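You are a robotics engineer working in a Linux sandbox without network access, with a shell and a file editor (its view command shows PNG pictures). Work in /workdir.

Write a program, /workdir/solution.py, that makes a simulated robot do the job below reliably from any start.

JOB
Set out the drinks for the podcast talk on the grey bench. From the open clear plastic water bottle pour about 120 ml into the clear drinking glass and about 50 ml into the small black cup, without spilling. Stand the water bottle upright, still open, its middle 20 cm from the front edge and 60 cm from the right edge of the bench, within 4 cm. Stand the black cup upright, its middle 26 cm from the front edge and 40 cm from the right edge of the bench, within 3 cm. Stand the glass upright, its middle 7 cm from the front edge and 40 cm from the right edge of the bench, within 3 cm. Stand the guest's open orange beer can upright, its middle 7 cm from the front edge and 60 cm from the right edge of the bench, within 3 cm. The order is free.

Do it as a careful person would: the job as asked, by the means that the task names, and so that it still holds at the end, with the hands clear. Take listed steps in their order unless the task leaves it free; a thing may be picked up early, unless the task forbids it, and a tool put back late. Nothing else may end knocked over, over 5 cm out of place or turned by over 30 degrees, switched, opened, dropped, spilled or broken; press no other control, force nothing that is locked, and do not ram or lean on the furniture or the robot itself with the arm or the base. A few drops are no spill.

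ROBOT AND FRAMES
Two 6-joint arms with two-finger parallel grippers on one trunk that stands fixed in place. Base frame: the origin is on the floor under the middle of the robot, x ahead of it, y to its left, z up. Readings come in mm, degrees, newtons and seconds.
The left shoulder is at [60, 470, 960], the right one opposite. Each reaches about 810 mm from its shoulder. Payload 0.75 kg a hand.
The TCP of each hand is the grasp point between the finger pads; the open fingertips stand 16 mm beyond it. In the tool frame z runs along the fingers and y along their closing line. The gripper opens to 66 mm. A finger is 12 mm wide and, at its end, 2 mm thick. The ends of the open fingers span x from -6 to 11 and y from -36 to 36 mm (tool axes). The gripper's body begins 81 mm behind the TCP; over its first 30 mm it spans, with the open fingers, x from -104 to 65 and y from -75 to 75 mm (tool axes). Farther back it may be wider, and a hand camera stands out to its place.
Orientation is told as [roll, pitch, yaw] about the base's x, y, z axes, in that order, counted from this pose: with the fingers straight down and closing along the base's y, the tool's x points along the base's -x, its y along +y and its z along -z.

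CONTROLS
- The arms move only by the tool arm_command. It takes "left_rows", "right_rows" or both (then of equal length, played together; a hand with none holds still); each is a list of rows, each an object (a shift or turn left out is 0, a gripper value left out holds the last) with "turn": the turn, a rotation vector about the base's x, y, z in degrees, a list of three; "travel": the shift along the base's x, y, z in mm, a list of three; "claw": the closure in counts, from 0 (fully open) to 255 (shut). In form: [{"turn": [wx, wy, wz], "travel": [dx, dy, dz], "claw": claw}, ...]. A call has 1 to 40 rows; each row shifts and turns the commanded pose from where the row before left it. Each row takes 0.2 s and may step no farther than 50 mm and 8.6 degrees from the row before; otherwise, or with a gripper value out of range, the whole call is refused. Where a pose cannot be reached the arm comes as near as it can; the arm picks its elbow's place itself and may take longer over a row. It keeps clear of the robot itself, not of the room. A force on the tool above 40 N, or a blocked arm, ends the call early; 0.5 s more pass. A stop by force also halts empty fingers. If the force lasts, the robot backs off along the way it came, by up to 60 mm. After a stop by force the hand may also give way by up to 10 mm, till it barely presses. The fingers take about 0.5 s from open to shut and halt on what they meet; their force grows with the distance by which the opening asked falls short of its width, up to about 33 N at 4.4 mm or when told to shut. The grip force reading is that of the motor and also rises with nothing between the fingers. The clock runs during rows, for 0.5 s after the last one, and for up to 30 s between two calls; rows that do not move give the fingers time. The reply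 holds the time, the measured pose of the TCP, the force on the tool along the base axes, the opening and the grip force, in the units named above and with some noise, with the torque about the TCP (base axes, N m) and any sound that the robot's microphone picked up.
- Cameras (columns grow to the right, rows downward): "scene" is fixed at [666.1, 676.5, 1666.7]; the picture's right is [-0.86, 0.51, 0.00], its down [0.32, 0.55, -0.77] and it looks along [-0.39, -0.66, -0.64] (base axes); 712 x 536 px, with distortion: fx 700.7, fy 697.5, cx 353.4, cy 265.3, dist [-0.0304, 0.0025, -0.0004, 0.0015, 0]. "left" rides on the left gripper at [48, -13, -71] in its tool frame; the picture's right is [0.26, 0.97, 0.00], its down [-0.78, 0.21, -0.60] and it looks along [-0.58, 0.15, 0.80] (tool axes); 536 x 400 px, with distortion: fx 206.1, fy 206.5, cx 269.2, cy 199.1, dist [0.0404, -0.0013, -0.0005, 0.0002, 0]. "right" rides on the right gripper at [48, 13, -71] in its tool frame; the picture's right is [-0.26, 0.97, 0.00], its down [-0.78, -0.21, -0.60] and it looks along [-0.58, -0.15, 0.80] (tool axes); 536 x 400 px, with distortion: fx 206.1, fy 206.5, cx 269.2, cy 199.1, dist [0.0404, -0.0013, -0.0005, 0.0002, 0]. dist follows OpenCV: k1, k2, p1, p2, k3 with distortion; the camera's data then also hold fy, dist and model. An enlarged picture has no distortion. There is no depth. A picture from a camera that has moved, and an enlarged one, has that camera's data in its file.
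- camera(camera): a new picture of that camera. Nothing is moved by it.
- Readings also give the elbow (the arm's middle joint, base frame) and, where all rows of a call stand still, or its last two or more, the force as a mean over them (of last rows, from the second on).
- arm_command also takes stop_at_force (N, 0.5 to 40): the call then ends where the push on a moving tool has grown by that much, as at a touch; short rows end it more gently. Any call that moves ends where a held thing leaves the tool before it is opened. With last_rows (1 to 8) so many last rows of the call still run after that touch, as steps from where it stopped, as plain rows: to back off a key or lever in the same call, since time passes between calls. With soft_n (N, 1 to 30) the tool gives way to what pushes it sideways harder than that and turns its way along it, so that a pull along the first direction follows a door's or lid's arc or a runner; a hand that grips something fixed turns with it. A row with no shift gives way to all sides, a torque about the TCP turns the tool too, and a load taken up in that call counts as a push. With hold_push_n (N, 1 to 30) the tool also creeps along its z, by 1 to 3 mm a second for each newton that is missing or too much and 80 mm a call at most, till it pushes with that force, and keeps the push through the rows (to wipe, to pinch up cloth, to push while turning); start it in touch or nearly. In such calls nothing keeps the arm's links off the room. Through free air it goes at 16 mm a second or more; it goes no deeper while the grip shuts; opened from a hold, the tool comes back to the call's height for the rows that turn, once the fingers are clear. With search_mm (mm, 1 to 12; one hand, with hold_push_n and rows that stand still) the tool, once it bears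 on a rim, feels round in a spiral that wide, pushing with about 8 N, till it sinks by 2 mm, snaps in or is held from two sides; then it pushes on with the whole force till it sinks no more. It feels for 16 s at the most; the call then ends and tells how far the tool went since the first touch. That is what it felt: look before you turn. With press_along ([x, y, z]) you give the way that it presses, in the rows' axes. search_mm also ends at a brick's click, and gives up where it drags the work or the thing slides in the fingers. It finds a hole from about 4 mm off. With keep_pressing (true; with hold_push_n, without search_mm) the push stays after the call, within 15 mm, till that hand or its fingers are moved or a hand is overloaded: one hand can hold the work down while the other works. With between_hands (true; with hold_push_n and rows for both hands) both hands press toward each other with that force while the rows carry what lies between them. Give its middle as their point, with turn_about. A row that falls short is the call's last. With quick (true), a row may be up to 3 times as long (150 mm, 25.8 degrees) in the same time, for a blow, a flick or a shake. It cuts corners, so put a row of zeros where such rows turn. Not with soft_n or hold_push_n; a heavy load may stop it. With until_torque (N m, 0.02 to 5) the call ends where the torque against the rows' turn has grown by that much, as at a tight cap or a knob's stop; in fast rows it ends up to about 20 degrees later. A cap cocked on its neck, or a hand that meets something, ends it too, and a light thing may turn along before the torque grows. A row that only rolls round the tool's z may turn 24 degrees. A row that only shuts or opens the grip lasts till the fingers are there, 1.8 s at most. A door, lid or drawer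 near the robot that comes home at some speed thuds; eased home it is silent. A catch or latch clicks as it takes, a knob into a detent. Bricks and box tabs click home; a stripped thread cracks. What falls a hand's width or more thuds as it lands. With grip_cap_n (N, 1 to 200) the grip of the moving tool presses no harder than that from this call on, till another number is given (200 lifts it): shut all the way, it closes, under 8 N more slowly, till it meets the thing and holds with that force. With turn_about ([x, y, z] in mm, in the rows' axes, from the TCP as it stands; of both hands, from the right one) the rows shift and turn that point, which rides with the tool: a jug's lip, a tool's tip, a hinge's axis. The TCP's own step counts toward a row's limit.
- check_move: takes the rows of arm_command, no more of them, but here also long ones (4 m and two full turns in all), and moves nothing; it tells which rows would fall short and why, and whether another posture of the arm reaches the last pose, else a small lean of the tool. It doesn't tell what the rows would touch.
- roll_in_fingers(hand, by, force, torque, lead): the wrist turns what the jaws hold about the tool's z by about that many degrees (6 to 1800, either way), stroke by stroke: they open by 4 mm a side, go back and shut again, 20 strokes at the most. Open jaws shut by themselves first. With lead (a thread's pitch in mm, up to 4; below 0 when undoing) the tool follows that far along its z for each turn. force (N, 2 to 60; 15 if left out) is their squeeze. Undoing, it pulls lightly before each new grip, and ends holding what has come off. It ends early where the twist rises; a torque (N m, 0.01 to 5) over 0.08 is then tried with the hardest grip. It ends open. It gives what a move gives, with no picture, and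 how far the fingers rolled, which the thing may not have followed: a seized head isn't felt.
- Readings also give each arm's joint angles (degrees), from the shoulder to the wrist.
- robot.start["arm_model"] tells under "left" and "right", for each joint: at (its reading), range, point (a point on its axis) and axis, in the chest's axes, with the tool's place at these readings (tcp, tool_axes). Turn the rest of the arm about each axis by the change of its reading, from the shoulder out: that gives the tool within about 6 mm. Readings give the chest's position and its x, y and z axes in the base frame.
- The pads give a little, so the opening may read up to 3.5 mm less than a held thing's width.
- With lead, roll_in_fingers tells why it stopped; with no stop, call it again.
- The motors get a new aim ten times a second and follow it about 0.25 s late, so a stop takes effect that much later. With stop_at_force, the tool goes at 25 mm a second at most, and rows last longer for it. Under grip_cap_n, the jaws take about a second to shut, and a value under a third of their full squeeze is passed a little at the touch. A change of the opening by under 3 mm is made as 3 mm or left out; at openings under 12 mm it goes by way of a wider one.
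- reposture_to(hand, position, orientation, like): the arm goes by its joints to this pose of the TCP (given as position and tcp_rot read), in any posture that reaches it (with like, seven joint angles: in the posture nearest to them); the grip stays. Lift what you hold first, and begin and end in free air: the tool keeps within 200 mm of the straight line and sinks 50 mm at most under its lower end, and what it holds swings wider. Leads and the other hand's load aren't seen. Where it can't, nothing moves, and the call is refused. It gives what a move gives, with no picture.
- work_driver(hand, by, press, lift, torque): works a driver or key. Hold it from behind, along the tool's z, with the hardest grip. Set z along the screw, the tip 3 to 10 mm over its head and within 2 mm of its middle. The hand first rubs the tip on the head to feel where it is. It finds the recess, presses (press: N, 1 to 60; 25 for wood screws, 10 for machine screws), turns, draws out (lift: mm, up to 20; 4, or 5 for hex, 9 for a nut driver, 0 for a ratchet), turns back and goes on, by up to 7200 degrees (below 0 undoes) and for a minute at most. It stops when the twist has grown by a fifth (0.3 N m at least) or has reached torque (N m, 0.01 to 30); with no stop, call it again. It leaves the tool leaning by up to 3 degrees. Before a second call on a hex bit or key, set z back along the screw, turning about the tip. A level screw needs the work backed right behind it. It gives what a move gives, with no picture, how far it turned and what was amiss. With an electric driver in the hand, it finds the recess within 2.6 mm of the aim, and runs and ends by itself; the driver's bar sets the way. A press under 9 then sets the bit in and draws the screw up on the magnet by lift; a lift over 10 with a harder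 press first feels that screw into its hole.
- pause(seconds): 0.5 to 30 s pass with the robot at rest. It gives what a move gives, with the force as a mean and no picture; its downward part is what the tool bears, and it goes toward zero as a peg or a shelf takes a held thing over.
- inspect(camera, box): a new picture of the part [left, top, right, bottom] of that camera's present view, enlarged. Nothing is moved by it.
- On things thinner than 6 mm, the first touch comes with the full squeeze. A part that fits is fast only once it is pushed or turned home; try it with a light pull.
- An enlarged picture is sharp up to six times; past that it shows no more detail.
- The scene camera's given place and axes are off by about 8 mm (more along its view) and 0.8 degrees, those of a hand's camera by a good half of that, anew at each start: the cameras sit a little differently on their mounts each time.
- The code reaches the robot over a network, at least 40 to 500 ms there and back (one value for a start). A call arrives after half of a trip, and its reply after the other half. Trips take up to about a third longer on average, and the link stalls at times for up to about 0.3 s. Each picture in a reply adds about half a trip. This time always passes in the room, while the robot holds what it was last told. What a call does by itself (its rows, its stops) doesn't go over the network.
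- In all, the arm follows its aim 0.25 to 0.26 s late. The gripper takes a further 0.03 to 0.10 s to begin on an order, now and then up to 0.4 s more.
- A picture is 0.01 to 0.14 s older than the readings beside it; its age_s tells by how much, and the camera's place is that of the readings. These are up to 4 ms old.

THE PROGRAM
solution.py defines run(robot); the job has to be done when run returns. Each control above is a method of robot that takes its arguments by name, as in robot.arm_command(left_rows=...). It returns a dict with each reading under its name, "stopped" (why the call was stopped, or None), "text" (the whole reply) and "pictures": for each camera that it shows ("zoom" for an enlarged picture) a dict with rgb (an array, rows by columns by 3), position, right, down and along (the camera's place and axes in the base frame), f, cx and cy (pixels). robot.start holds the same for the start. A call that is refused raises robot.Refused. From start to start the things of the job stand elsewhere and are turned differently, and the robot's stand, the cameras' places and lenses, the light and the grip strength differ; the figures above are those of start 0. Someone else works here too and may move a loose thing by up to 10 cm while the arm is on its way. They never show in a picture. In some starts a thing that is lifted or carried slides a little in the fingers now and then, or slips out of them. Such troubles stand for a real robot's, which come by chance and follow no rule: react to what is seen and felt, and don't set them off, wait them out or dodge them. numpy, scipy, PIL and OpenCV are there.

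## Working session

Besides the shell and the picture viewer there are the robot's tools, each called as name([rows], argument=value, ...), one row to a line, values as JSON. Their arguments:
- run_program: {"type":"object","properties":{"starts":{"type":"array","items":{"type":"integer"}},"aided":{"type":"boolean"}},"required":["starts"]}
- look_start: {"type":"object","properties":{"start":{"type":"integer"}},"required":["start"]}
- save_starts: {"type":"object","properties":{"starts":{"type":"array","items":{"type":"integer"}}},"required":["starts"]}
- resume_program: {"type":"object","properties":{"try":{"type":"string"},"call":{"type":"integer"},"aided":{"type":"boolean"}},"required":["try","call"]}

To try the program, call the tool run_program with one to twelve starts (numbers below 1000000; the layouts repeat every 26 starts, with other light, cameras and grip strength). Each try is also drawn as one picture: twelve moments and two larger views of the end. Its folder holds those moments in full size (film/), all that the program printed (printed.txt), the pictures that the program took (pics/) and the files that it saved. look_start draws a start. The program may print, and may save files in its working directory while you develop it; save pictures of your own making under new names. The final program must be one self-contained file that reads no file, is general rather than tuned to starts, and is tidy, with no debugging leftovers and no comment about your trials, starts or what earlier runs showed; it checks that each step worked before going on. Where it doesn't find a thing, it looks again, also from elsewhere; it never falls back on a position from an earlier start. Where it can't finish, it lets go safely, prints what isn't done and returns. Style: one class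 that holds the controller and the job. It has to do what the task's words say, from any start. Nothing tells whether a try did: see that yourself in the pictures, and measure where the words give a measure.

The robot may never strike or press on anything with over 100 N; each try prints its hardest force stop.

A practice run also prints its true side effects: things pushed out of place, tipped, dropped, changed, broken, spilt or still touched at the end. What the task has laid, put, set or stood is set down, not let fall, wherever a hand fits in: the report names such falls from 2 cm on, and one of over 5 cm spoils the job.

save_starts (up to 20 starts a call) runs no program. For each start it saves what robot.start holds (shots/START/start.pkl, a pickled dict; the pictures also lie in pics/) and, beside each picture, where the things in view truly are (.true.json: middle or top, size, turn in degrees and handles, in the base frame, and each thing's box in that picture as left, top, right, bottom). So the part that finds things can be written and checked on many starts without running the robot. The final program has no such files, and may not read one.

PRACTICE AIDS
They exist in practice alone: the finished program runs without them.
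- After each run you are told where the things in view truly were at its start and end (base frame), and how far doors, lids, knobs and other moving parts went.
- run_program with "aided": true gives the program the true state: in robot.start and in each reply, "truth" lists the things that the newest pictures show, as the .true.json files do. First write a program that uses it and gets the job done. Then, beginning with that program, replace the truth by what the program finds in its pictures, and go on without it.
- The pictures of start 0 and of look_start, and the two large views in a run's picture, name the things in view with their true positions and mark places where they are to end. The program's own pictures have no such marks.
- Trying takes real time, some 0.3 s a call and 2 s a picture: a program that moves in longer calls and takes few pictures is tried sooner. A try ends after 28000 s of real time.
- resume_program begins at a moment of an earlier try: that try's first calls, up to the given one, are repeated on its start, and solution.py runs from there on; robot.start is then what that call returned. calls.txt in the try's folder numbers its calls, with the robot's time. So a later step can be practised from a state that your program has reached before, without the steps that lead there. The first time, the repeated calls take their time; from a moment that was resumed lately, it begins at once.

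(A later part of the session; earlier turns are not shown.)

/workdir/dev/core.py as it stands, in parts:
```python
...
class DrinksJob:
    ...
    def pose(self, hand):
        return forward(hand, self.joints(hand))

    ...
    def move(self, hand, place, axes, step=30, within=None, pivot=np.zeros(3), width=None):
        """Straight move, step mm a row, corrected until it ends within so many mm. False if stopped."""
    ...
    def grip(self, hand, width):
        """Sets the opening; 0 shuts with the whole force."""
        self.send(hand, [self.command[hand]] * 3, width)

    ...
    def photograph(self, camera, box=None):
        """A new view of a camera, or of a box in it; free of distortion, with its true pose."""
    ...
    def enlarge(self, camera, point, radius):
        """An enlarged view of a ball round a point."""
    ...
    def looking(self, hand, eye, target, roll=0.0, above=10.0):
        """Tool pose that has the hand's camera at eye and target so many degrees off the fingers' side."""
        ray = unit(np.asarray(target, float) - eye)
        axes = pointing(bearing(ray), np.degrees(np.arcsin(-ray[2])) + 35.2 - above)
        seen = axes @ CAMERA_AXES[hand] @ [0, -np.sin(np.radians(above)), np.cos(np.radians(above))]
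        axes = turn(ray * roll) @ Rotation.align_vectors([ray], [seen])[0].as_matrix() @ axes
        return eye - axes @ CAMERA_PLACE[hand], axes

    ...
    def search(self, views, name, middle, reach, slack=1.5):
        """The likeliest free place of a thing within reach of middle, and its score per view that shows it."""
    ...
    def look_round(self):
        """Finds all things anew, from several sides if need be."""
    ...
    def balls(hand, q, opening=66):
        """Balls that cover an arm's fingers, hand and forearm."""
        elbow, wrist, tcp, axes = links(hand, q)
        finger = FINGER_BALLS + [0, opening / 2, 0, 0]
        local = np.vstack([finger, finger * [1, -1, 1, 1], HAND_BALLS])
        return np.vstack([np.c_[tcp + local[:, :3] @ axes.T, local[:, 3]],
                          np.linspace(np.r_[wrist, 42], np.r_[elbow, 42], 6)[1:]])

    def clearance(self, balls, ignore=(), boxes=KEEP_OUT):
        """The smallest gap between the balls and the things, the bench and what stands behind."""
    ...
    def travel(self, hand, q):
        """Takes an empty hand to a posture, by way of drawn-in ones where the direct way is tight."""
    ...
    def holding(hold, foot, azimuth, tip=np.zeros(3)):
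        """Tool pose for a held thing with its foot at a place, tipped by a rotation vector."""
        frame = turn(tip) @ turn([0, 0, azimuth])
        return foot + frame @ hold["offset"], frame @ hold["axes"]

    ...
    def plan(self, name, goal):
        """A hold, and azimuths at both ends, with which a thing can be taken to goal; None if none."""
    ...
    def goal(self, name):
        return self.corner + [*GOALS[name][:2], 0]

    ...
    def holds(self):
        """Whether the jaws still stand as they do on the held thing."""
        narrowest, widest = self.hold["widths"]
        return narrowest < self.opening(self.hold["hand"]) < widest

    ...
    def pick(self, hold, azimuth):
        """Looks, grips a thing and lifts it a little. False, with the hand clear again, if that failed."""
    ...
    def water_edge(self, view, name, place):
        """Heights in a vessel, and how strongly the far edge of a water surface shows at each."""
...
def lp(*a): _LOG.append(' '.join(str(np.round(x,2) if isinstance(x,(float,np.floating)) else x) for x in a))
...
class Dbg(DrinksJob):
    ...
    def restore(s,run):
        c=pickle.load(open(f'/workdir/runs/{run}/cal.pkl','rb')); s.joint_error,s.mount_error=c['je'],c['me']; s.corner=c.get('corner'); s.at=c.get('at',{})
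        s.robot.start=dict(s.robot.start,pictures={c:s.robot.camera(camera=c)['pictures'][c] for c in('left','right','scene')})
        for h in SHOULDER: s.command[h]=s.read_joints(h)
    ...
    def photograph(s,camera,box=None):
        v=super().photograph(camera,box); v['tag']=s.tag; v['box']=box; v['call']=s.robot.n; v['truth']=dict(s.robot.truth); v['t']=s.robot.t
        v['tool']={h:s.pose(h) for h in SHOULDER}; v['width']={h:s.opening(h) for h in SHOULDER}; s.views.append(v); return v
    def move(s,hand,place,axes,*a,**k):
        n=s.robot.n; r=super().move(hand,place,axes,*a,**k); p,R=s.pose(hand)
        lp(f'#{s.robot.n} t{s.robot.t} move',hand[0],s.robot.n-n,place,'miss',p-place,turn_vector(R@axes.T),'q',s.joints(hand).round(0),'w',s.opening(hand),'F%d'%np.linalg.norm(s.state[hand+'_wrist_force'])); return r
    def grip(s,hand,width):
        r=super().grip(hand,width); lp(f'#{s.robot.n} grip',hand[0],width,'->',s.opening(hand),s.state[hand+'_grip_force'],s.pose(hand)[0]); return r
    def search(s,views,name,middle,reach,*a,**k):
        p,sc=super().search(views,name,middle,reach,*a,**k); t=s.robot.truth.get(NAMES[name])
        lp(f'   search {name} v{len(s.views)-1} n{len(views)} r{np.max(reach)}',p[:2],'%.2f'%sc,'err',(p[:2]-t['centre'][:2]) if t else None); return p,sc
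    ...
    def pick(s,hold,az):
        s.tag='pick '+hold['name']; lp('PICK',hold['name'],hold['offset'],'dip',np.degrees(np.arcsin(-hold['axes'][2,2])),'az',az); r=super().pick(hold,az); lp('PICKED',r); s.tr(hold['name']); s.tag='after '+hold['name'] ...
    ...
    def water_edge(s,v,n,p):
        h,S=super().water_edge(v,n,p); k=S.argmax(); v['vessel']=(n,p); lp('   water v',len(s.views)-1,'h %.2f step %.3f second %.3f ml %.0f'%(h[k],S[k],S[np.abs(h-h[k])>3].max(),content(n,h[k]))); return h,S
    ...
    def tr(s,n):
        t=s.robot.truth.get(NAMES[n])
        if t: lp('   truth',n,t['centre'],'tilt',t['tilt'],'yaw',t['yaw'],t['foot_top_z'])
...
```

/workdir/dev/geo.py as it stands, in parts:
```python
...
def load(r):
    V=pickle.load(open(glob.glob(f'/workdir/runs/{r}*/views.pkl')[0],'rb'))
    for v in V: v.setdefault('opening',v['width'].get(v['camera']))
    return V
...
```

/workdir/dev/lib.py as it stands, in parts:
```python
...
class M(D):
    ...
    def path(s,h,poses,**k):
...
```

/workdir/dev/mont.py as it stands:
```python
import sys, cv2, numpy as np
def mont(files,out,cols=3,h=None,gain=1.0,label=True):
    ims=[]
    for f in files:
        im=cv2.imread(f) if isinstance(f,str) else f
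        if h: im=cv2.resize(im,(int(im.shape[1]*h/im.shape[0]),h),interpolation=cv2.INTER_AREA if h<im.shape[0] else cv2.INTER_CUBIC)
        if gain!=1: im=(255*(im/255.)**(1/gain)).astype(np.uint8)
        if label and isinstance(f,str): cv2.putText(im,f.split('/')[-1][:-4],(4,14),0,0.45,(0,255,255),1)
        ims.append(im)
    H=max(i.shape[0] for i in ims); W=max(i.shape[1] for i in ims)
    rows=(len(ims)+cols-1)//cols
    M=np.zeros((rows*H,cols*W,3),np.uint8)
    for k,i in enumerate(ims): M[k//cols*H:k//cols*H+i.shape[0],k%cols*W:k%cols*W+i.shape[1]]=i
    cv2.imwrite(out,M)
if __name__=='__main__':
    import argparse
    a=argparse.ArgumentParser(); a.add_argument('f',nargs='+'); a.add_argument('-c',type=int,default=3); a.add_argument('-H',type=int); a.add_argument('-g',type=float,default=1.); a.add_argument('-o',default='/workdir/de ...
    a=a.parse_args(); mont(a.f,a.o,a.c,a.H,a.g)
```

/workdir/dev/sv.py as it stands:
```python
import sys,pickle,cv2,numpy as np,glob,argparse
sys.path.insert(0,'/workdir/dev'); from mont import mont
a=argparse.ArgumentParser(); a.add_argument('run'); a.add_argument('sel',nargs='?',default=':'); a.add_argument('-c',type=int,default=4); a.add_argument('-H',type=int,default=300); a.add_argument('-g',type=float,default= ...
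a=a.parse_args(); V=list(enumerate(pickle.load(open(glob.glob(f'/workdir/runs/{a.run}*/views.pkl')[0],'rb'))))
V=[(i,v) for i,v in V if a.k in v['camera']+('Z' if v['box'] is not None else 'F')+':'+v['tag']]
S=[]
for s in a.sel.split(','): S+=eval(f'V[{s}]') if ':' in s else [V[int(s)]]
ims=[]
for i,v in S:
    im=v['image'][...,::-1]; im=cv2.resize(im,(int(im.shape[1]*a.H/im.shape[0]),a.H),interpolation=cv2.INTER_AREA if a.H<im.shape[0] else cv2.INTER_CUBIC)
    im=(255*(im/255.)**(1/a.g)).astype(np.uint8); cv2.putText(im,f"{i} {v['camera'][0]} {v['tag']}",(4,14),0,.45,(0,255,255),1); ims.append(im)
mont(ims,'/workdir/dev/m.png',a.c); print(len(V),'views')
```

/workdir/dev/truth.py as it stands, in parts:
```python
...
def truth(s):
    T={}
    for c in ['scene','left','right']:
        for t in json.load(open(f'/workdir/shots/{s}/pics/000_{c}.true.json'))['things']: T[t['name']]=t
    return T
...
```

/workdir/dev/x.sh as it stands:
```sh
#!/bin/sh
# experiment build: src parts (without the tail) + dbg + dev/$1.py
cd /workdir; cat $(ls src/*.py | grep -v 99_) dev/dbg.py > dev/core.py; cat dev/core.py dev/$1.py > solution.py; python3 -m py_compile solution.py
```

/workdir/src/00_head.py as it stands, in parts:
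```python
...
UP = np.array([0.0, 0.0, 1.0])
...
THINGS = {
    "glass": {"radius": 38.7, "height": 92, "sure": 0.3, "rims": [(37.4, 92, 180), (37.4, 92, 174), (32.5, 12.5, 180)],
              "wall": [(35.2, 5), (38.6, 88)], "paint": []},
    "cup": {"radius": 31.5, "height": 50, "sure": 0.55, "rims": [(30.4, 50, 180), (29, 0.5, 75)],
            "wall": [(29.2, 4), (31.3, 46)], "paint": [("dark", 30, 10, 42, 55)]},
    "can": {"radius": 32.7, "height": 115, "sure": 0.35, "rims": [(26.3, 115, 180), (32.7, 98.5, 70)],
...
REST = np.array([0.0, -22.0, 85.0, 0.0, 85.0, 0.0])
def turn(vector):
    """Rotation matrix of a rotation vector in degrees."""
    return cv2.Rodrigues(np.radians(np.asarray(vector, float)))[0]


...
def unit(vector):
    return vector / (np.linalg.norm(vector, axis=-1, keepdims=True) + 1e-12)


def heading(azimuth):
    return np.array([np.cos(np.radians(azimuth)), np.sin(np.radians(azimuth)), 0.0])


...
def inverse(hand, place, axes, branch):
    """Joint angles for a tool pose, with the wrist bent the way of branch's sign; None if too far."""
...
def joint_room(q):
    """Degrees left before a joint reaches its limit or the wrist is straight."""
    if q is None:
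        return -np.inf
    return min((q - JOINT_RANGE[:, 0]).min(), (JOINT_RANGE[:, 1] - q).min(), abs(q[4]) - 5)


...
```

View /workdir/dev/m.png

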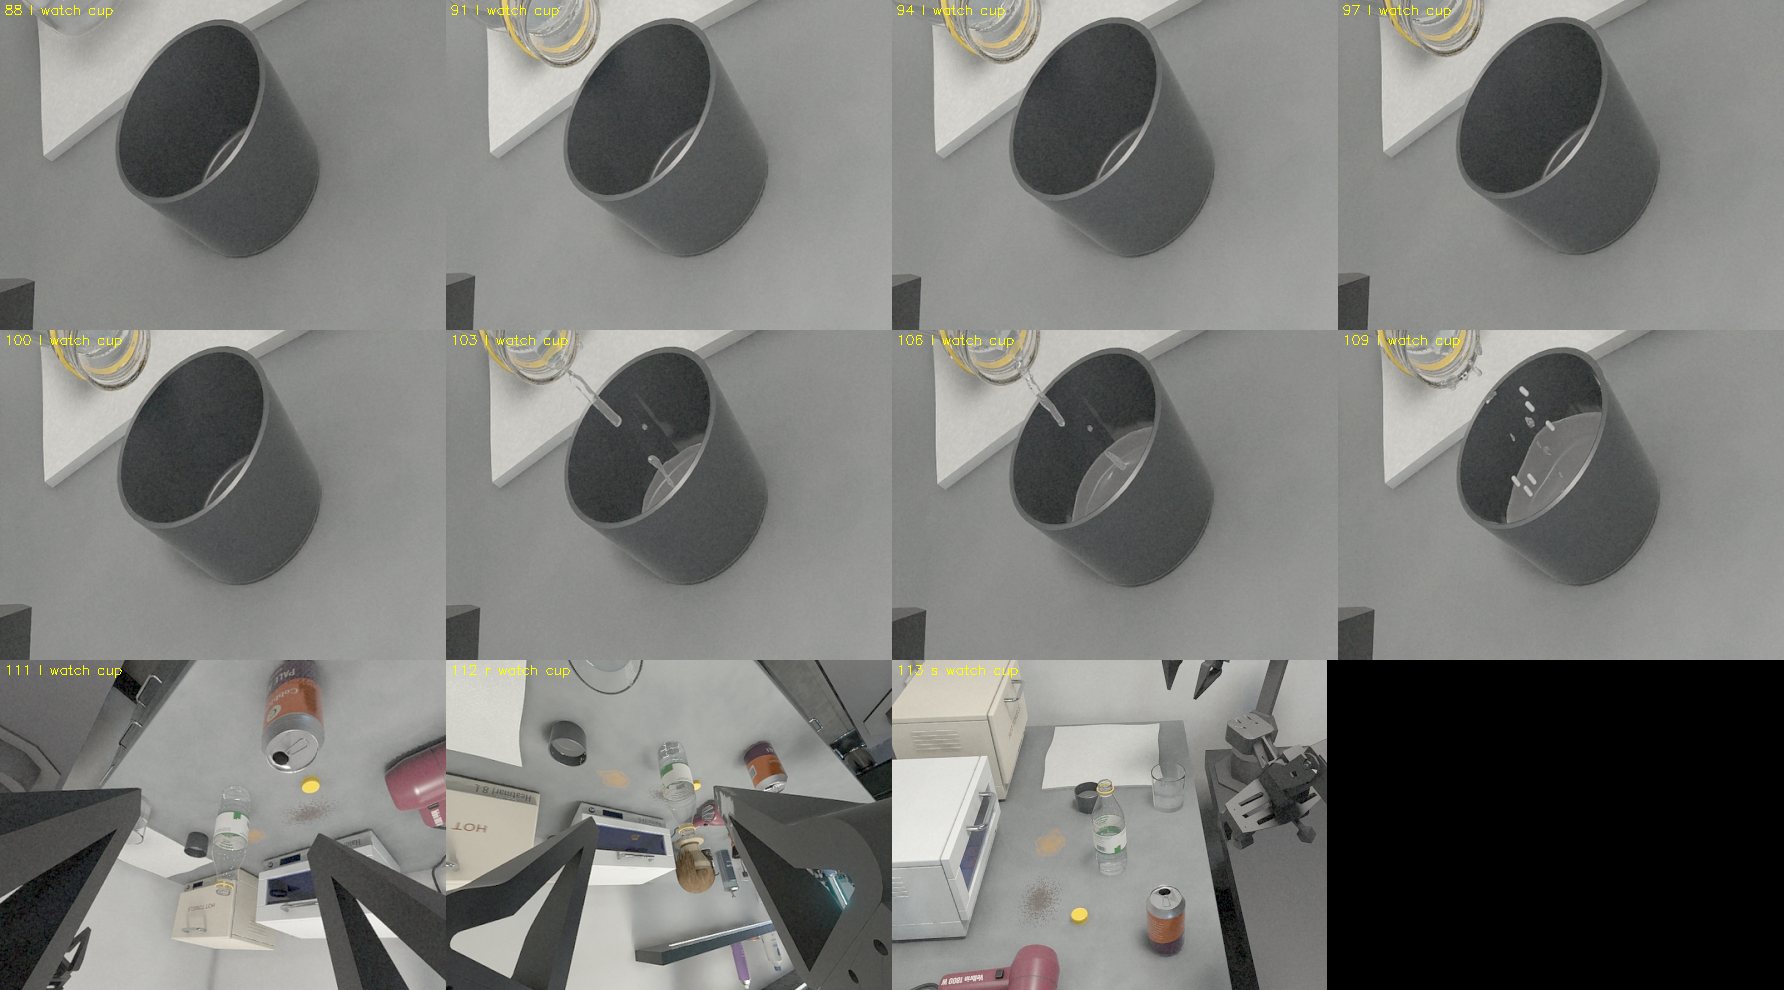

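```bash
cd /workdir && cat dev/geo.py | head -40; cat dev/up.py; cat > dev/tint.py <<'E'
import sys; sys.path.insert(0,'/workdir/dev')
from geo import *
from mont import mont
ims=[]
def show(v):
    im=v['image'].astype(np.float32); t=cv2.GaussianBlur(np.log(im[...,2]+4)-np.log(im[...,0]+4),(0,0),1.5); t-=np.median(t)
    g=np.clip(128+t*1200,0,255).astype(np.uint8); g=cv2.cvtColor(g,cv2.COLOR_GRAY2BGR); cv2.putText(g,v['tag'],(4,14),0,.5,(0,255,255),1); ims.append(cv2.resize(g,(400,300)))
V=load('028_start32')
for i in (39,72,75,78,81,84,87): show(V[i])
V=load('018')
for v in V:
    if 'glass' in v['tag'] and 'el20' in v['tag']: show(v)
mont(ims[:16],'/workdir/dev/m.png',4)
E
python3 dev/tint.py; tail -3 runs/028_start32/calls.txt
```

```text
import sys,glob,pickle; sys.path.insert(0,'/workdir/dev')
from core import *
from mont import mont
def load(r):
    V=pickle.load(open(glob.glob(f'/workdir/runs/{r}*/views.pkl')[0],'rb'))
    for v in V: v.setdefault('opening',v['width'].get(v['camera']))
    return V
def rect(v,c,x0,x1,z0,z1,s=4):
    """view resampled on the upright plane through the axis at c that faces the camera"""
    k=unit((c-v['place'])*[1,1,0]); e=np.cross(k,UP)
    X,Z=np.meshgrid(np.arange(x0,x1,1/s),np.arange(z1,z0,-1/s)); P=c+X[...,None]*e+Z[...,None]*UP
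    uv=project(v,P).astype(np.float32); return cv2.remap(v['image'],uv[...,0],uv[...,1],cv2.INTER_CUBIC)
def norm8(im,g=1.4): im=im.astype(np.float32); return (255*np.clip(im/np.percentile(im,99.5),0,1)**(1/g)).astype(np.uint8)
def circ(c,r,z,n=90):
    a=np.linspace(0,2*np.pi,n); return c+np.c_[r*np.cos(a),r*np.sin(a),np.full(n,z)]
def dots(im,v,P,col=(255,0,0),s=1):
    for u in project(v,P)*s+(s-1)/2: cv2.circle(im,tuple(np.round(np.clip(u,-9999,9999)*8).astype(int)),6,col,-1,cv2.LINE_AA,3)
import sys; sys.path.insert(0,'/workdir/dev')
from geo import *
def upright(v,c,half,s,zc):
    k=unit(c+UP*zc-v['place']); e=unit(np.cross(k,UP)); w=np.cross(e,k)
    X,Z=np.meshgrid(np.arange(-half[0],half[0],1/s),np.arange(half[1],-half[1],-1/s)); P=c+UP*zc+X[...,None]*e+Z[...,None]*w
    uv=project(v,P).astype(np.float32); return cv2.remap(v['image'],uv[...,0],uv[...,1],cv2.INTER_CUBIC)
273 361.3 s inspect
274 361.4 s inspect
275 361.5 s inspect
```

View /workdir/dev/m.png

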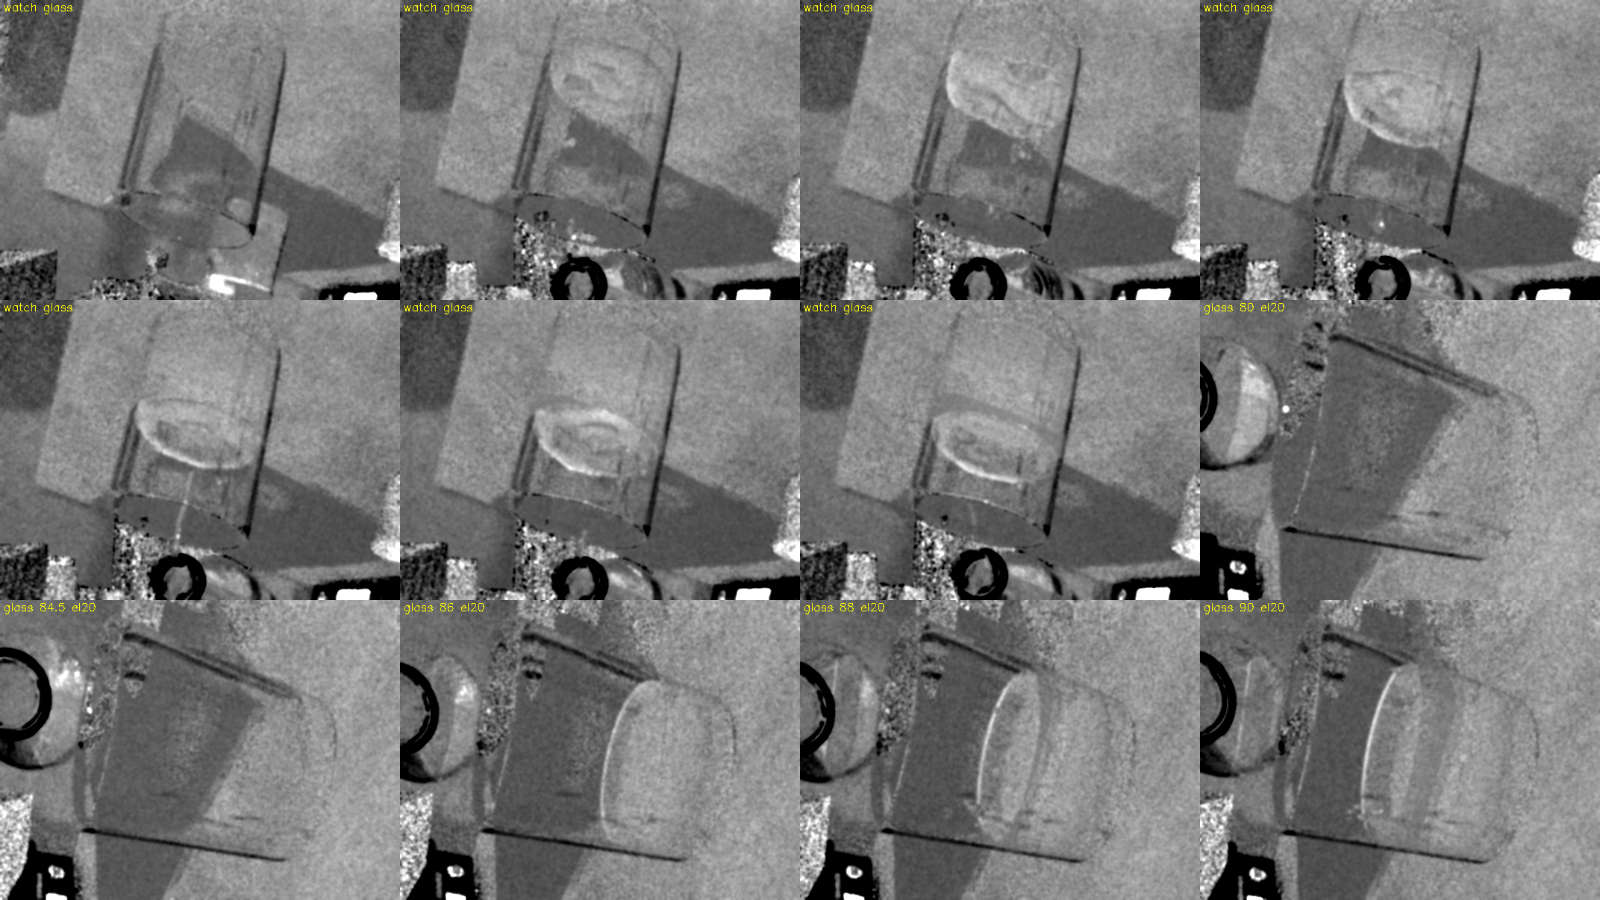

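```bash
cd /workdir && cat > dev/e19.py <<'E'
def level(d,name,els):
    target=d.at[name]+UP*0.8*THINGS[name]['height']
    for el in els:
        opts=[]
        for dist,az,roll,br in itertools.product(range(220,420,40),range(-150,-60,15),(0,-60,60,-120,120),(1,-1)):
            eye=target+unit(heading(az)+UP*np.tan(np.radians(el)))*dist
            q=inverse('right',*d.looking('right',eye,target,roll,27),br)
            if joint_room(q)>10 and q[2]>35 and d.clearance(d.balls('right',q))>25: opts.append((-dist/10-np.abs(q[3:]-REST[3:]).sum()/20,q))
        if not opts: lp('no vantage',name,el); continue
        d.travel('right',max(opts,key=lambda o:o[0])[1]); H=THINGS[name]['height']; d.tag=f'calm {name} {el}'
        v=d.enlarge('right',d.at[name]+UP*H/2,.35*H+40); p,s=d.search([v],name,d.at[name],28,slack=.4); d.water_edge(v,name,p)
def dump(d,name):
    hold,first,last=d.plan(name,d.goal(name)+[0,-30,0])
    if not d.pick(hold,first): lp('pick failed'); return
    foot,az=d.foot(); foot=foot+[0,-120,0]
    d.move('right',*d.holding(d.hold,foot+UP*60,az),step=15)
    for t in range(15,136,15):
        pl,ax=d.holding(d.hold,foot+UP*(60+t*.5),az,heading(az)*t)
        try: d.move('right',pl,ax,step=15)
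        except RuntimeError as e: lp('fail',t,e); break
        d.tr(name)
    d.robot.pause(seconds=5); d.photograph('scene'); d.tr(name)
def body(d):
    d.restore('028_start32'); d.look_round()
    level(d,'glass',(20,26,32)); level(d,'cup',(42,36)); d.look_round()
    dump(d,'glass')
E
sh dev/x.sh e19
```

```text
(no output)
```

resume_program(try="028_start32", call=275, aided=true)

```text
start 32: the program ran to its end; ended at 416 s after 50 calls; force stops 3, the hardest at 45 N; side effects: face towel is still touched; picture: runs/029_start32/film.png
truly, at the start (base frame, mm): water bottle middle [572.0, -99.0, 1021.0], turned 20.0 degrees; glass middle [551.0, -244.0, 961.0], turned -179.0 degrees; mixing cup middle [418.0, -251.0, 940.0], turned -95.0 degrees; open beer can middle [342.0, 142.0, 972.0], turned -87.0 degrees; green spray bottle trigger middle [628.0, 474.0, 1105.0], turned to -0.0 degrees (shut 0.0, open 20.0); green spray bottle middle [598.0, 463.0, 1032.0], turned -160.0 degrees; face towel middle [471.0, -476.0, 918.0], its own corners [[316.0, -317.0, 918.0], [313.0, -620.0, 921.0], [617.0, -628.0, 918.0], [619.0, -326.0, 918.0]], 100% lying open; hair dryer middle [617.0, 268.0, 942.0], turned -90.0 degrees; cutting comb middle [615.0, 600.0, 917.0], turned 0.0 degrees; neck brush middle [700.0, 525.0, 980.0], turned -90.0 degrees; desk microphone middle [600.0, 745.0, 1022.0], turned -90.0 degrees; hair dryer switch middle [612.0, 227.0, 968.0], slid to 0.0 (shut 0.0, open 12.0); towel warmer door middle [691.0, -445.0, 1062.0], turned to -0.0 degrees (shut 0.0, open 88.0)
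truly, at the end (base frame, mm): water bottle middle [441.0, -53.0, 1021.0], turned 29.0 degrees; glass middle [331.0, -398.0, 965.0], turned -165.0 degrees; mixing cup middle [498.0, -254.0, 940.0], turned -133.0 degrees; open beer can middle [308.0, -45.0, 972.0], turned -104.0 degrees; face towel middle [468.0, -474.0, 918.0], its own corners [[316.0, -318.0, 918.0], [310.0, -611.0, 921.0], [608.0, -629.0, 918.0], [619.0, -327.0, 918.0]], 100% lying open; stock cabinet top drawer middle [491.0, -345.0, 765.0], slid to 0.0 (shut 0.0, open 430.0); towel warmer door middle [691.0, -445.0, 1062.0], turned to -0.0 degrees (shut 0.0, open 88.0); lid middle [500.0, 80.0, 921.0], turned -90.0 degrees; UV steriliser power key middle [698.0, -155.0, 943.0], slid to -0.0 (shut 0.0, open 2.0); hair dryer middle [617.0, 268.0, 942.0], turned -90.0 degrees
truly, parts that move: green spray bottle trigger turns from 0 (shut) to 20 (open) degrees: -0 at the start, -0 to -0 on the way, -0 at the end; hair dryer switch slides from 0 (shut) to 12 (open) mm: 0 at the start, 0 to 0 on the way, 0 at the end; towel warmer door turns from 0 (shut) to 88 (open) degrees: -0 at the start, -0 to -0 on the way, -0 at the end; towel warmer power key slides from 0 (shut) to 2 (open) mm: -0 at the start, -0 to -0 on the way, -0 at the end; UV steriliser power key slides from 0 (shut) to 2 (open) mm: -0 at the start, -0 to -0 on the way, -0 at the end; UV steriliser door turns from 0 (shut) to 88 (open) degrees: -0 at the start, -0 to -0 on the way, -0 at the end; stock cabinet top drawer slides from 0 (shut) to 430 (open) mm: 0 at the start, 0 to 0 on the way, 0 at the end; stock cabinet second drawer slides from 0 (shut) to 430 (open) mm: 0 at the start, 0 to 0 on the way, 0 at the end
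```

```bash
cd /workdir && cut -c1-200 runs/029_start32/log.txt | grep -v repost; python3 dev/sv.py 029 : -k calm -c 3 -H 400 -g 1.3
```

```text
   search glass v2 n3 r8 [ 307.9 -250.5] 0.49 err [-3.1  1.5]
   search cup v2 n3 r8 [ 495.7 -253.1] 0.89 err [-2.3  0.9]
   search bottle v2 n3 r8 [438.9 -53.5] 0.52 err [-2.1 -0.5]
   search can v2 n3 r8 [304.  -45.5] 0.77 err [-4.  -0.5]
   search glass v3 n1 r28 [ 308.7 -248.5] 0.50 err [-2.3  3.5]
   water v 3 h 53.25 step 0.063 second 0.008 ml 142
   search glass v4 n1 r28 [ 310.1 -250.5] 0.50 err [-0.9  1.5]
   water v 4 h 56.25 step 0.013 second 0.004 ml 153
   search glass v5 n1 r28 [ 309.3 -251.9] 0.57 err [-1.7  0.1]
   water v 5 h 54.00 step 0.063 second 0.004 ml 144
   search cup v6 n1 r28 [ 499.5 -248.3] 0.82 err [1.5 5.7]
   water v 6 h 27.00 step 1.085 second 0.078 ml 57
   search cup v7 n1 r28 [ 496.9 -252.3] 0.82 err [-1.1  1.7]
   water v 7 h 28.25 step 1.706 second 0.039 ml 61
   search glass v10 n3 r8 [ 308.3 -250.9] 0.51 err [-2.7  1.1]
   search cup v10 n3 r8 [ 495.5 -253.3] 0.88 err [-2.5  0.7]
   search bottle v10 n3 r8 [438.9 -53.5] 0.51 err [-2.1 -0.5]
   search can v10 n3 r8 [303.6 -45.7] 0.78 err [-4.4 -0.7]
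PICK glass [  0.  -37.4  84. ] dip 60.0 az 41.42
   search glass v13 n3 r8 [ 307.3 -251.1] 0.56 err [-3.7  0.9]
   search cup v13 n3 r8 [ 495.3 -253.7] 0.92 err [-2.7  0.3]
   search bottle v13 n3 r8 [438.7 -54.1] 0.57 err [-2.3 -1.1]
   search can v13 n3 r8 [303.8 -45.9] 0.82 err [-4.2 -0.9]
#30 t386.1 move r 1 [ 304.9 -303.8 1079. ] miss [-1.6 -1.2 -0.5] [-0.2  0.3 -0.2] q [ 31. -31. 120.   6.  62. -12.] w 66.1 F7
   search glass v14 n1 r24 [ 307.5 -250.3] 0.55 err [-3.5  1.7]
#32 t387.8 move r 1 [ 332.3 -278.3 1031. ] miss [-0.3 -0.1  0.5] [ 0.3 -0.1  0. ] q [ 32. -23. 124.   6.  50. -12.] w 30.1 F7
#33 t389.8 move r 1 [ 332.3 -278.3  999. ] miss [ 0.6  1.8 -0.1] [0.4 0.1 0.1] q [ 32. -21. 128.   7.  43. -13.] w 30.1 F7
#34 grip r 0 -> 4.2 32.6 [ 333.1 -276.5  998.2]
#35 t393.1 move r 1 [ 332.3 -278.3 1030.9] miss [ 1.3 -1.3  1. ] [ 0.2 -0.5 -0.3] q [ 32. -23. 124.   6.  49. -12.] w 4.2 F15
PICKED True
   truth glass [312.0, -256.0, 994.0] tilt 1 yaw -162.0 [948.0, 1041.0]
#36 t395.5 move r 1 [ 334.3 -399.4 1058.9] miss [-0.8  0.6  2.6] [-0.1 -0.3  0.2] q [  2. -31. 123.  21.  65. -45.] w 2.4 F13
STOPPED 37 stopped in row 4 (right hand): the held thing left the tool; the commanded pose is now the measured one
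TEXT 37 stopped in row 4 (right hand): the held thing left the tool; the commanded pose is now the measured one
#38 t398.3 move r 2 [ 347.8 -414.8 1053.8] miss [0.9 1.6 3.3] [ 0.3 -0.5  0.1] q [-10. -21. 118.  34.  76. -54.] w 0.0 F4
   truth glass [335.0, -404.0, 965.0] tilt 2 yaw -165.0 [917.0, 1013.0]
#39 t399.6 move r 1 [ 358.6 -427.2 1043.9] miss [ 0.9 -0.5  2.8] [ 0.1 -0.4  0.2] q [-18. -11. 114.  41.  86. -57.] w 0.0 F12
   truth glass [335.0, -404.0, 965.0] tilt 2 yaw -165.0 [917.0, 1013.0]
#40 t401.0 move r 1 [ 366.1 -435.8 1030.4] miss [-0.2  0.2  0.5] [0.  0.2 0.1] q [-22.  -1. 112.  47.  94. -57.] w 0.0 F13
   truth glass [335.0, -404.0, 965.0] tilt 2 yaw -165.0 [917.0, 1013.0]
#41 t402.3 move r 1 [ 369.8 -440.  1014.5] miss [0.4 1.1 4.7] [ 0.7 -0.6 -0.3] q [-24.   8. 111.  53. 102. -57.] w 0.0 F12
   truth glass [337.0, -404.0, 965.0] tilt 1 yaw -166.0 [918.0, 1011.0]
#42 t403.7 move r 1 [ 369.4 -439.6  998.1] miss [ 3.6 -0.7 16.5] [ 1.6 -1.8 -1.4] q [-26.  15. 111.  59. 109. -55.] w 0.0 F30
   truth glass [337.0, -403.0, 965.0] tilt 4 yaw -165.0 [916.0, 1014.0]
STOPPED 43 stopped in row 4 (right hand): the force on the tool passed its limit at 43 N (the readings are from after the stop); the commanded pose is now the measured one
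#44 t405.8 move r 2 [ 364.9 -434.4  982.6] miss [ 8.1 -3.6 31.5] [-0.7 -5.6 -2.5] q [-26.  20. 112.  64. 113. -54.] w 0.0 F5
   truth glass [337.0, -401.0, 965.0] tilt 2 yaw -165.0 [917.0, 1014.0]
STOPPED 45 stopped in row 5 (right hand): the force on the tool passed its limit at 43 N (the readings are from after the stop); the commanded pose is now the measured one
#46 t408.1 move r 2 [ 356.6 -425.   969.7] miss [ 13.  -11.2  41.7] [-3.6 -8.9 -3.8] q [-26.  24. 115.  69. 118. -53.] w 0.0 F4
   truth glass [331.0, -399.0, 965.0] tilt 4 yaw -165.0 [916.0, 1014.0]
STOPPED 47 stopped in row 4 (right hand): the force on the tool passed its limit at 45 N (the readings are from after the stop); the commanded pose is now the measured one
#48 t410.1 move r 2 [ 345.2 -411.9  960.7] miss [ 21.5 -22.1  52.3] [-10.  -17.1  -5.4] q [-25.  26. 117.  71. 120. -54.] w 0.0 F7
   truth glass [331.0, -398.0, 965.0] tilt 3 yaw -165.0 [917.0, 1013.0]
fail 135 the right arm can't reach [ 331. -396.  957.]
   truth glass [331.0, -398.0, 965.0] tilt 3 yaw -165.0 [917.0, 1013.0]
8 views
```

View /workdir/dev/m.png

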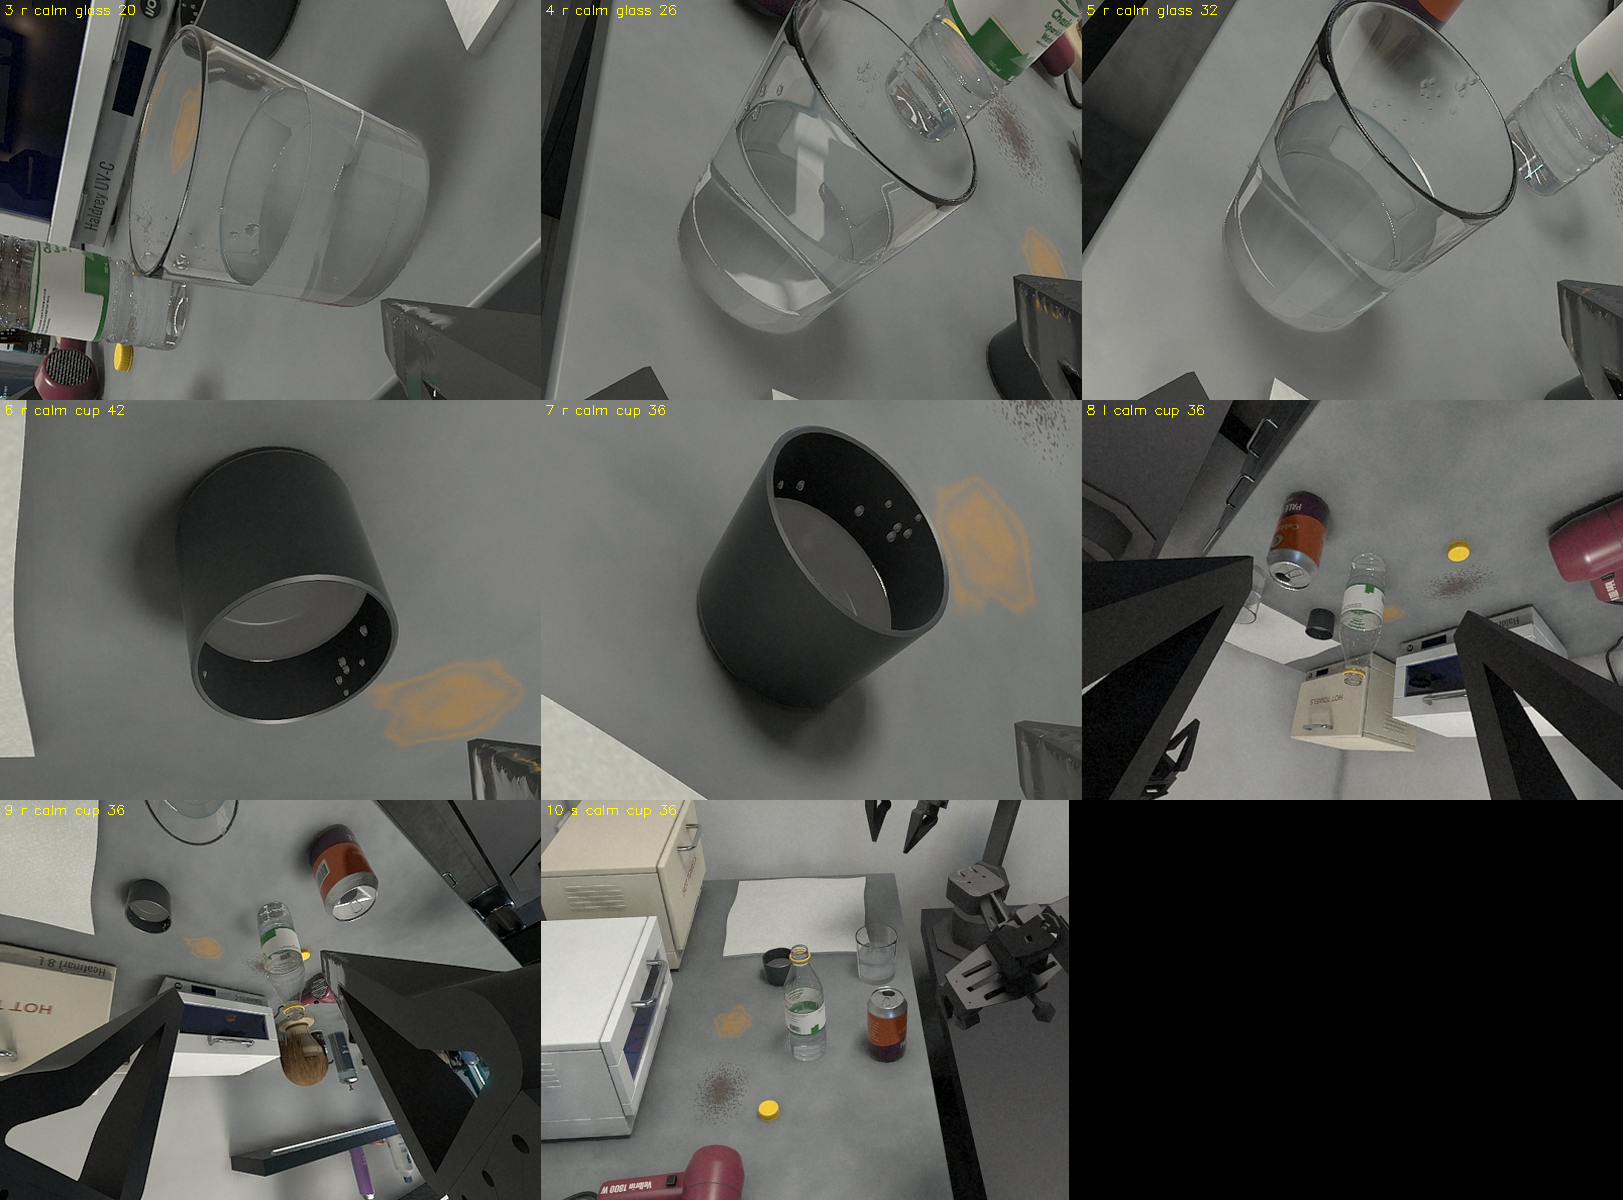

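```bash
cd /workdir
cat > dev/e20.py <<'E'
def body(d):
    d.restore('028_start32'); name='glass'
    hold,first,last=d.plan(name,d.goal(name)+[0,-30,0])
    if not d.pick(hold,first): lp('pick failed'); return
    foot,az=d.foot(); foot=foot+[40,-30,0]
    d.move('right',*d.holding(d.hold,foot+UP*20,az),step=10)
    d.move('right',*d.holding(d.hold,foot,az),step=5)
    edge=foot+heading(az+90)*35
    for t in range(10,101,10):
        tip=-heading(az)*t
        pl,ax=d.holding(d.hold,edge+turn(tip)@(foot-edge),az,tip)
        try: d.move('right',pl,ax,step=10)
        except RuntimeError as e: lp('fail',t,e); break
        d.tr(name)
        if not d.holds(): break
    d.grip('right',66); p,R=d.pose('right'); d.move('right',p+UP*80,R)
    d.robot.pause(seconds=8); d.photograph('scene'); d.tr(name)
E
sh dev/x.sh e20
```

```text
(no output)
```

resume_program(try="028_start32", call=275, aided=true)

```text
start 32: the program ran to its end; ended at 402 s after 30 calls; force stops 0; side effects: glass tipped; spilled 124 ml or g; spilled 24 ml, which were soaked up; glass is still touched; something was spilt; glass does not stay where it was left; picture: runs/030_start32/film.png
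truly, at the start (base frame, mm): water bottle middle [572.0, -99.0, 1021.0], turned 20.0 degrees; glass middle [551.0, -244.0, 961.0], turned -179.0 degrees; mixing cup middle [418.0, -251.0, 940.0], turned -95.0 degrees; open beer can middle [342.0, 142.0, 972.0], turned -87.0 degrees; green spray bottle trigger middle [628.0, 474.0, 1105.0], turned to -0.0 degrees (shut 0.0, open 20.0); green spray bottle middle [598.0, 463.0, 1032.0], turned -160.0 degrees; face towel middle [471.0, -476.0, 918.0], its own corners [[316.0, -317.0, 918.0], [313.0, -620.0, 921.0], [617.0, -628.0, 918.0], [619.0, -326.0, 918.0]], 100% lying open; hair dryer middle [617.0, 268.0, 942.0], turned -90.0 degrees; cutting comb middle [615.0, 600.0, 917.0], turned 0.0 degrees; neck brush middle [700.0, 525.0, 980.0], turned -90.0 degrees; desk microphone middle [600.0, 745.0, 1022.0], turned -90.0 degrees; hair dryer switch middle [612.0, 227.0, 968.0], slid to 0.0 (shut 0.0, open 12.0); towel warmer door middle [691.0, -445.0, 1062.0], turned to -0.0 degrees (shut 0.0, open 88.0)
truly, at the end (base frame, mm): water bottle middle [441.0, -53.0, 1021.0], turned 29.0 degrees; glass middle [295.0, -205.0, 970.0], turned 152.0 degrees; mixing cup middle [498.0, -254.0, 940.0], turned -133.0 degrees; open beer can middle [308.0, -45.0, 972.0], turned -104.0 degrees; lid middle [500.0, 80.0, 921.0], turned -90.0 degrees; face towel middle [471.0, -476.0, 918.0], its own corners [[316.0, -318.0, 918.0], [313.0, -620.0, 921.0], [617.0, -628.0, 918.0], [619.0, -326.0, 918.0]], 100% lying open; stock cabinet top drawer middle [491.0, -345.0, 765.0], slid to 0.0 (shut 0.0, open 430.0); hair dryer middle [617.0, 268.0, 942.0], turned -90.0 degrees
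truly, parts that move: green spray bottle trigger turns from 0 (shut) to 20 (open) degrees: -0 at the start, -0 to -0 on the way, -0 at the end; hair dryer switch slides from 0 (shut) to 12 (open) mm: 0 at the start, 0 to 0 on the way, 0 at the end; towel warmer door turns from 0 (shut) to 88 (open) degrees: -0 at the start, -0 to -0 on the way, -0 at the end; stock cabinet top drawer slides from 0 (shut) to 430 (open) mm: 0 at the start, 0 to 0 on the way, 0 at the end; UV steriliser power key slides from 0 (shut) to 2 (open) mm: -0 at the start, -0 to -0 on the way, -0 at the end; UV steriliser door turns from 0 (shut) to 88 (open) degrees: -0 at the start, -0 to -0 on the way, -0 at the end; stock cabinet second drawer slides from 0 (shut) to 430 (open) mm: 0 at the start, 0 to 0 on the way, 0 at the end
```

```bash
cd /workdir && cat > dev/e20.py <<'E'
def body(d):
    d.restore('028_start32'); name='cup'
    hold,first,last=d.plan(name,d.goal(name)+[0,-30,0])
    if not d.pick(hold,first): lp('pick failed'); return
    foot,az=d.foot(); foot=foot+[20,30,0]
    d.move('right',*d.holding(d.hold,foot+UP*70,az),step=10)
    for t in range(10,121,10):
        tip=np.cross(UP,heading(az))*t
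        pl,ax=d.holding(d.hold,foot+UP*(70+t*.3),az,tip)
        try: d.move('right',pl,ax,step=10)
        except RuntimeError as e: lp('fail',t,e); break
        d.tr(name)
        if not d.holds(): break
    d.robot.pause(seconds=8); d.photograph('scene'); d.tr(name); print(d.robot.truth['mixing cup']['tilt'])
E
sed -i 's/tip=np.cross(UP,heading(az))\*t/tip=-np.cross(UP,heading(az))*t/' dev/e20.py; sh dev/x.sh e20; tail -12 runs/030_start32/log.txt | cut -c1-170
```

```text
   truth glass [312.0, -240.0, 971.0] tilt 59 yaw -151.0 [903.0, 1039.0]
#23 t386.5 move r 1 [ 290.2 -214.4 1011.7] miss [ 0.2 -0.5  0.7] [ 0.2 -0.1  0. ] q [ 81.   3. 125. -72.  86.  49.] w 3.8 F12
   truth glass [307.0, -234.0, 966.0] tilt 68 yaw -147.0 [901.0, 1031.0]
#24 t387.8 move r 1 [ 279.7 -202.5 1000.9] miss [0.7 0.5 1.7] [ 0.1 -0.4  0.2] q [ 84.  11. 123. -75.  93.  51.] w 3.8 F8
   truth glass [302.0, -226.0, 960.0] tilt 78 yaw -143.0 [900.0, 1021.0]
#25 t389.2 move r 1 [ 270.5 -192.1  987.4] miss [ 0.4 -0.2  1.8] [ 0.2 -0.3 -0.2] q [ 86.  19. 122. -78.  99.  53.] w 3.8 F12
   truth glass [297.0, -222.0, 953.0] tilt 88 yaw -139.0 [899.0, 1006.0]
#26 t390.6 move r 1 [ 263.  -183.6  971.7] miss [-0.5  0.7 17.9] [ 1.  -2.2  0.3] q [ 87.  26. 121. -83. 107.  53.] w 3.8 F30
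   truth glass [293.0, -215.0, 960.0] tilt 98 yaw -133.0 [902.0, 1018.0]
#27 grip r 66 -> 63.3 0.1 [ 261.5 -182.3  979.8]
#28 t393.1 move r 1 [ 261.5 -182.3 1059.8] miss [ 0.2 -0.4 -3.6] [0.3 0.4 0.1] q [ 88.  15. 120. -86. 108.  40.] w 66.1 F8
   truth glass [295.0, -205.0, 970.0] tilt 48 yaw 152.0 [905.0, 1036.0]
```

resume_program(try="028_start32", call=275, aided=true)

```text
start 32: the program ran to its end; ended at 387 s after 20 calls; force stops 0; side effects: gel cup is still touched; picture: runs/031_start32/film.png
truly, at the start (base frame, mm): water bottle middle [572.0, -99.0, 1021.0], turned 20.0 degrees; glass middle [551.0, -244.0, 961.0], turned -179.0 degrees; mixing cup middle [418.0, -251.0, 940.0], turned -95.0 degrees; open beer can middle [342.0, 142.0, 972.0], turned -87.0 degrees; green spray bottle trigger middle [628.0, 474.0, 1105.0], turned to -0.0 degrees (shut 0.0, open 20.0); green spray bottle middle [598.0, 463.0, 1032.0], turned -160.0 degrees; face towel middle [471.0, -476.0, 918.0], its own corners [[316.0, -317.0, 918.0], [313.0, -620.0, 921.0], [617.0, -628.0, 918.0], [619.0, -326.0, 918.0]], 100% lying open; hair dryer middle [617.0, 268.0, 942.0], turned -90.0 degrees; cutting comb middle [615.0, 600.0, 917.0], turned 0.0 degrees; neck brush middle [700.0, 525.0, 980.0], turned -90.0 degrees; desk microphone middle [600.0, 745.0, 1022.0], turned -90.0 degrees; hair dryer switch middle [612.0, 227.0, 968.0], slid to 0.0 (shut 0.0, open 12.0); towel warmer door middle [691.0, -445.0, 1062.0], turned to -0.0 degrees (shut 0.0, open 88.0)
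truly, at the end (base frame, mm): water bottle middle [441.0, -53.0, 1021.0], turned 29.0 degrees; glass middle [311.0, -252.0, 961.0], turned -162.0 degrees; mixing cup middle [511.0, -234.0, 1015.0], turned -131.0 degrees; work bench top [610.0, 250.0, 915.0], turned -90.0 degrees; open beer can middle [308.0, -45.0, 972.0], turned -104.0 degrees; UV steriliser power key middle [698.0, -155.0, 943.0], slid to -0.0 (shut 0.0, open 2.0); face towel middle [471.0, -476.0, 918.0], its own corners [[316.0, -317.0, 918.0], [313.0, -620.0, 921.0], [617.0, -628.0, 918.0], [619.0, -326.0, 918.0]], 100% lying open; towel warmer door middle [691.0, -445.0, 1062.0], turned to -0.0 degrees (shut 0.0, open 88.0); stock cabinet top drawer middle [491.0, -345.0, 765.0], slid to 0.0 (shut 0.0, open 430.0); UV steriliser door middle [691.0, -35.0, 1046.0], turned to -0.0 degrees (shut 0.0, open 88.0); towel warmer middle [810.0, -445.0, 1035.0], turned -90.0 degrees; lid middle [500.0, 80.0, 921.0], turned -90.0 degrees; UV steriliser middle [810.0, -35.0, 1015.0], turned -90.0 degrees; hair dryer middle [617.0, 268.0, 942.0], turned -90.0 degrees; UV steriliser cord middle [958.0, -213.0, 947.0]
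truly, parts that move: green spray bottle trigger turns from 0 (shut) to 20 (open) degrees: -0 at the start, -0 to -0 on the way, -0 at the end; hair dryer switch slides from 0 (shut) to 12 (open) mm: 0 at the start, 0 to 0 on the way, 0 at the end; towel warmer door turns from 0 (shut) to 88 (open) degrees: -0 at the start, -0 to -0 on the way, -0 at the end; UV steriliser power key slides from 0 (shut) to 2 (open) mm: -0 at the start, -0 to -0 on the way, -0 at the end; stock cabinet top drawer slides from 0 (shut) to 430 (open) mm: 0 at the start, 0 to 0 on the way, 0 at the end; UV steriliser door turns from 0 (shut) to 88 (open) degrees: -0 at the start, -0 to -0 on the way, -0 at the end; towel warmer power key slides from 0 (shut) to 2 (open) mm: -0 at the start, -0 to -0 on the way, -0 at the end; stock cabinet second drawer slides from 0 (shut) to 430 (open) mm: 0 at the start, 0 to 0 on the way, 0 at the end
22
```

```bash
cd /workdir && cat > dev/e20.py <<'E'
def body(d):
    d.restore('028_start32'); name='cup'
    hold,first,last=d.plan(name,d.goal(name)+[0,-30,0])
    if not d.pick(hold,first): lp('pick failed'); return
    foot,az=d.foot(); foot=foot+[0,20,0]
    d.move('right',*d.holding(d.hold,foot+UP*60,az),step=10)
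    for t in range(10,111,10):
        tip=-heading(az)*t
        pl,ax=d.holding(d.hold,foot+UP*(60+t*.3),az,tip)
        try: d.move('right',pl,ax,step=10)
        except RuntimeError as e: lp('fail',t,e); break
        d.tr(name)
        if not d.holds(): break
    d.robot.pause(seconds=3); d.photograph('scene'); d.tr(name); print(d.robot.truth['mixing cup']['tilt'])
E
sh dev/x.sh e20
```

```text
(no output)
```

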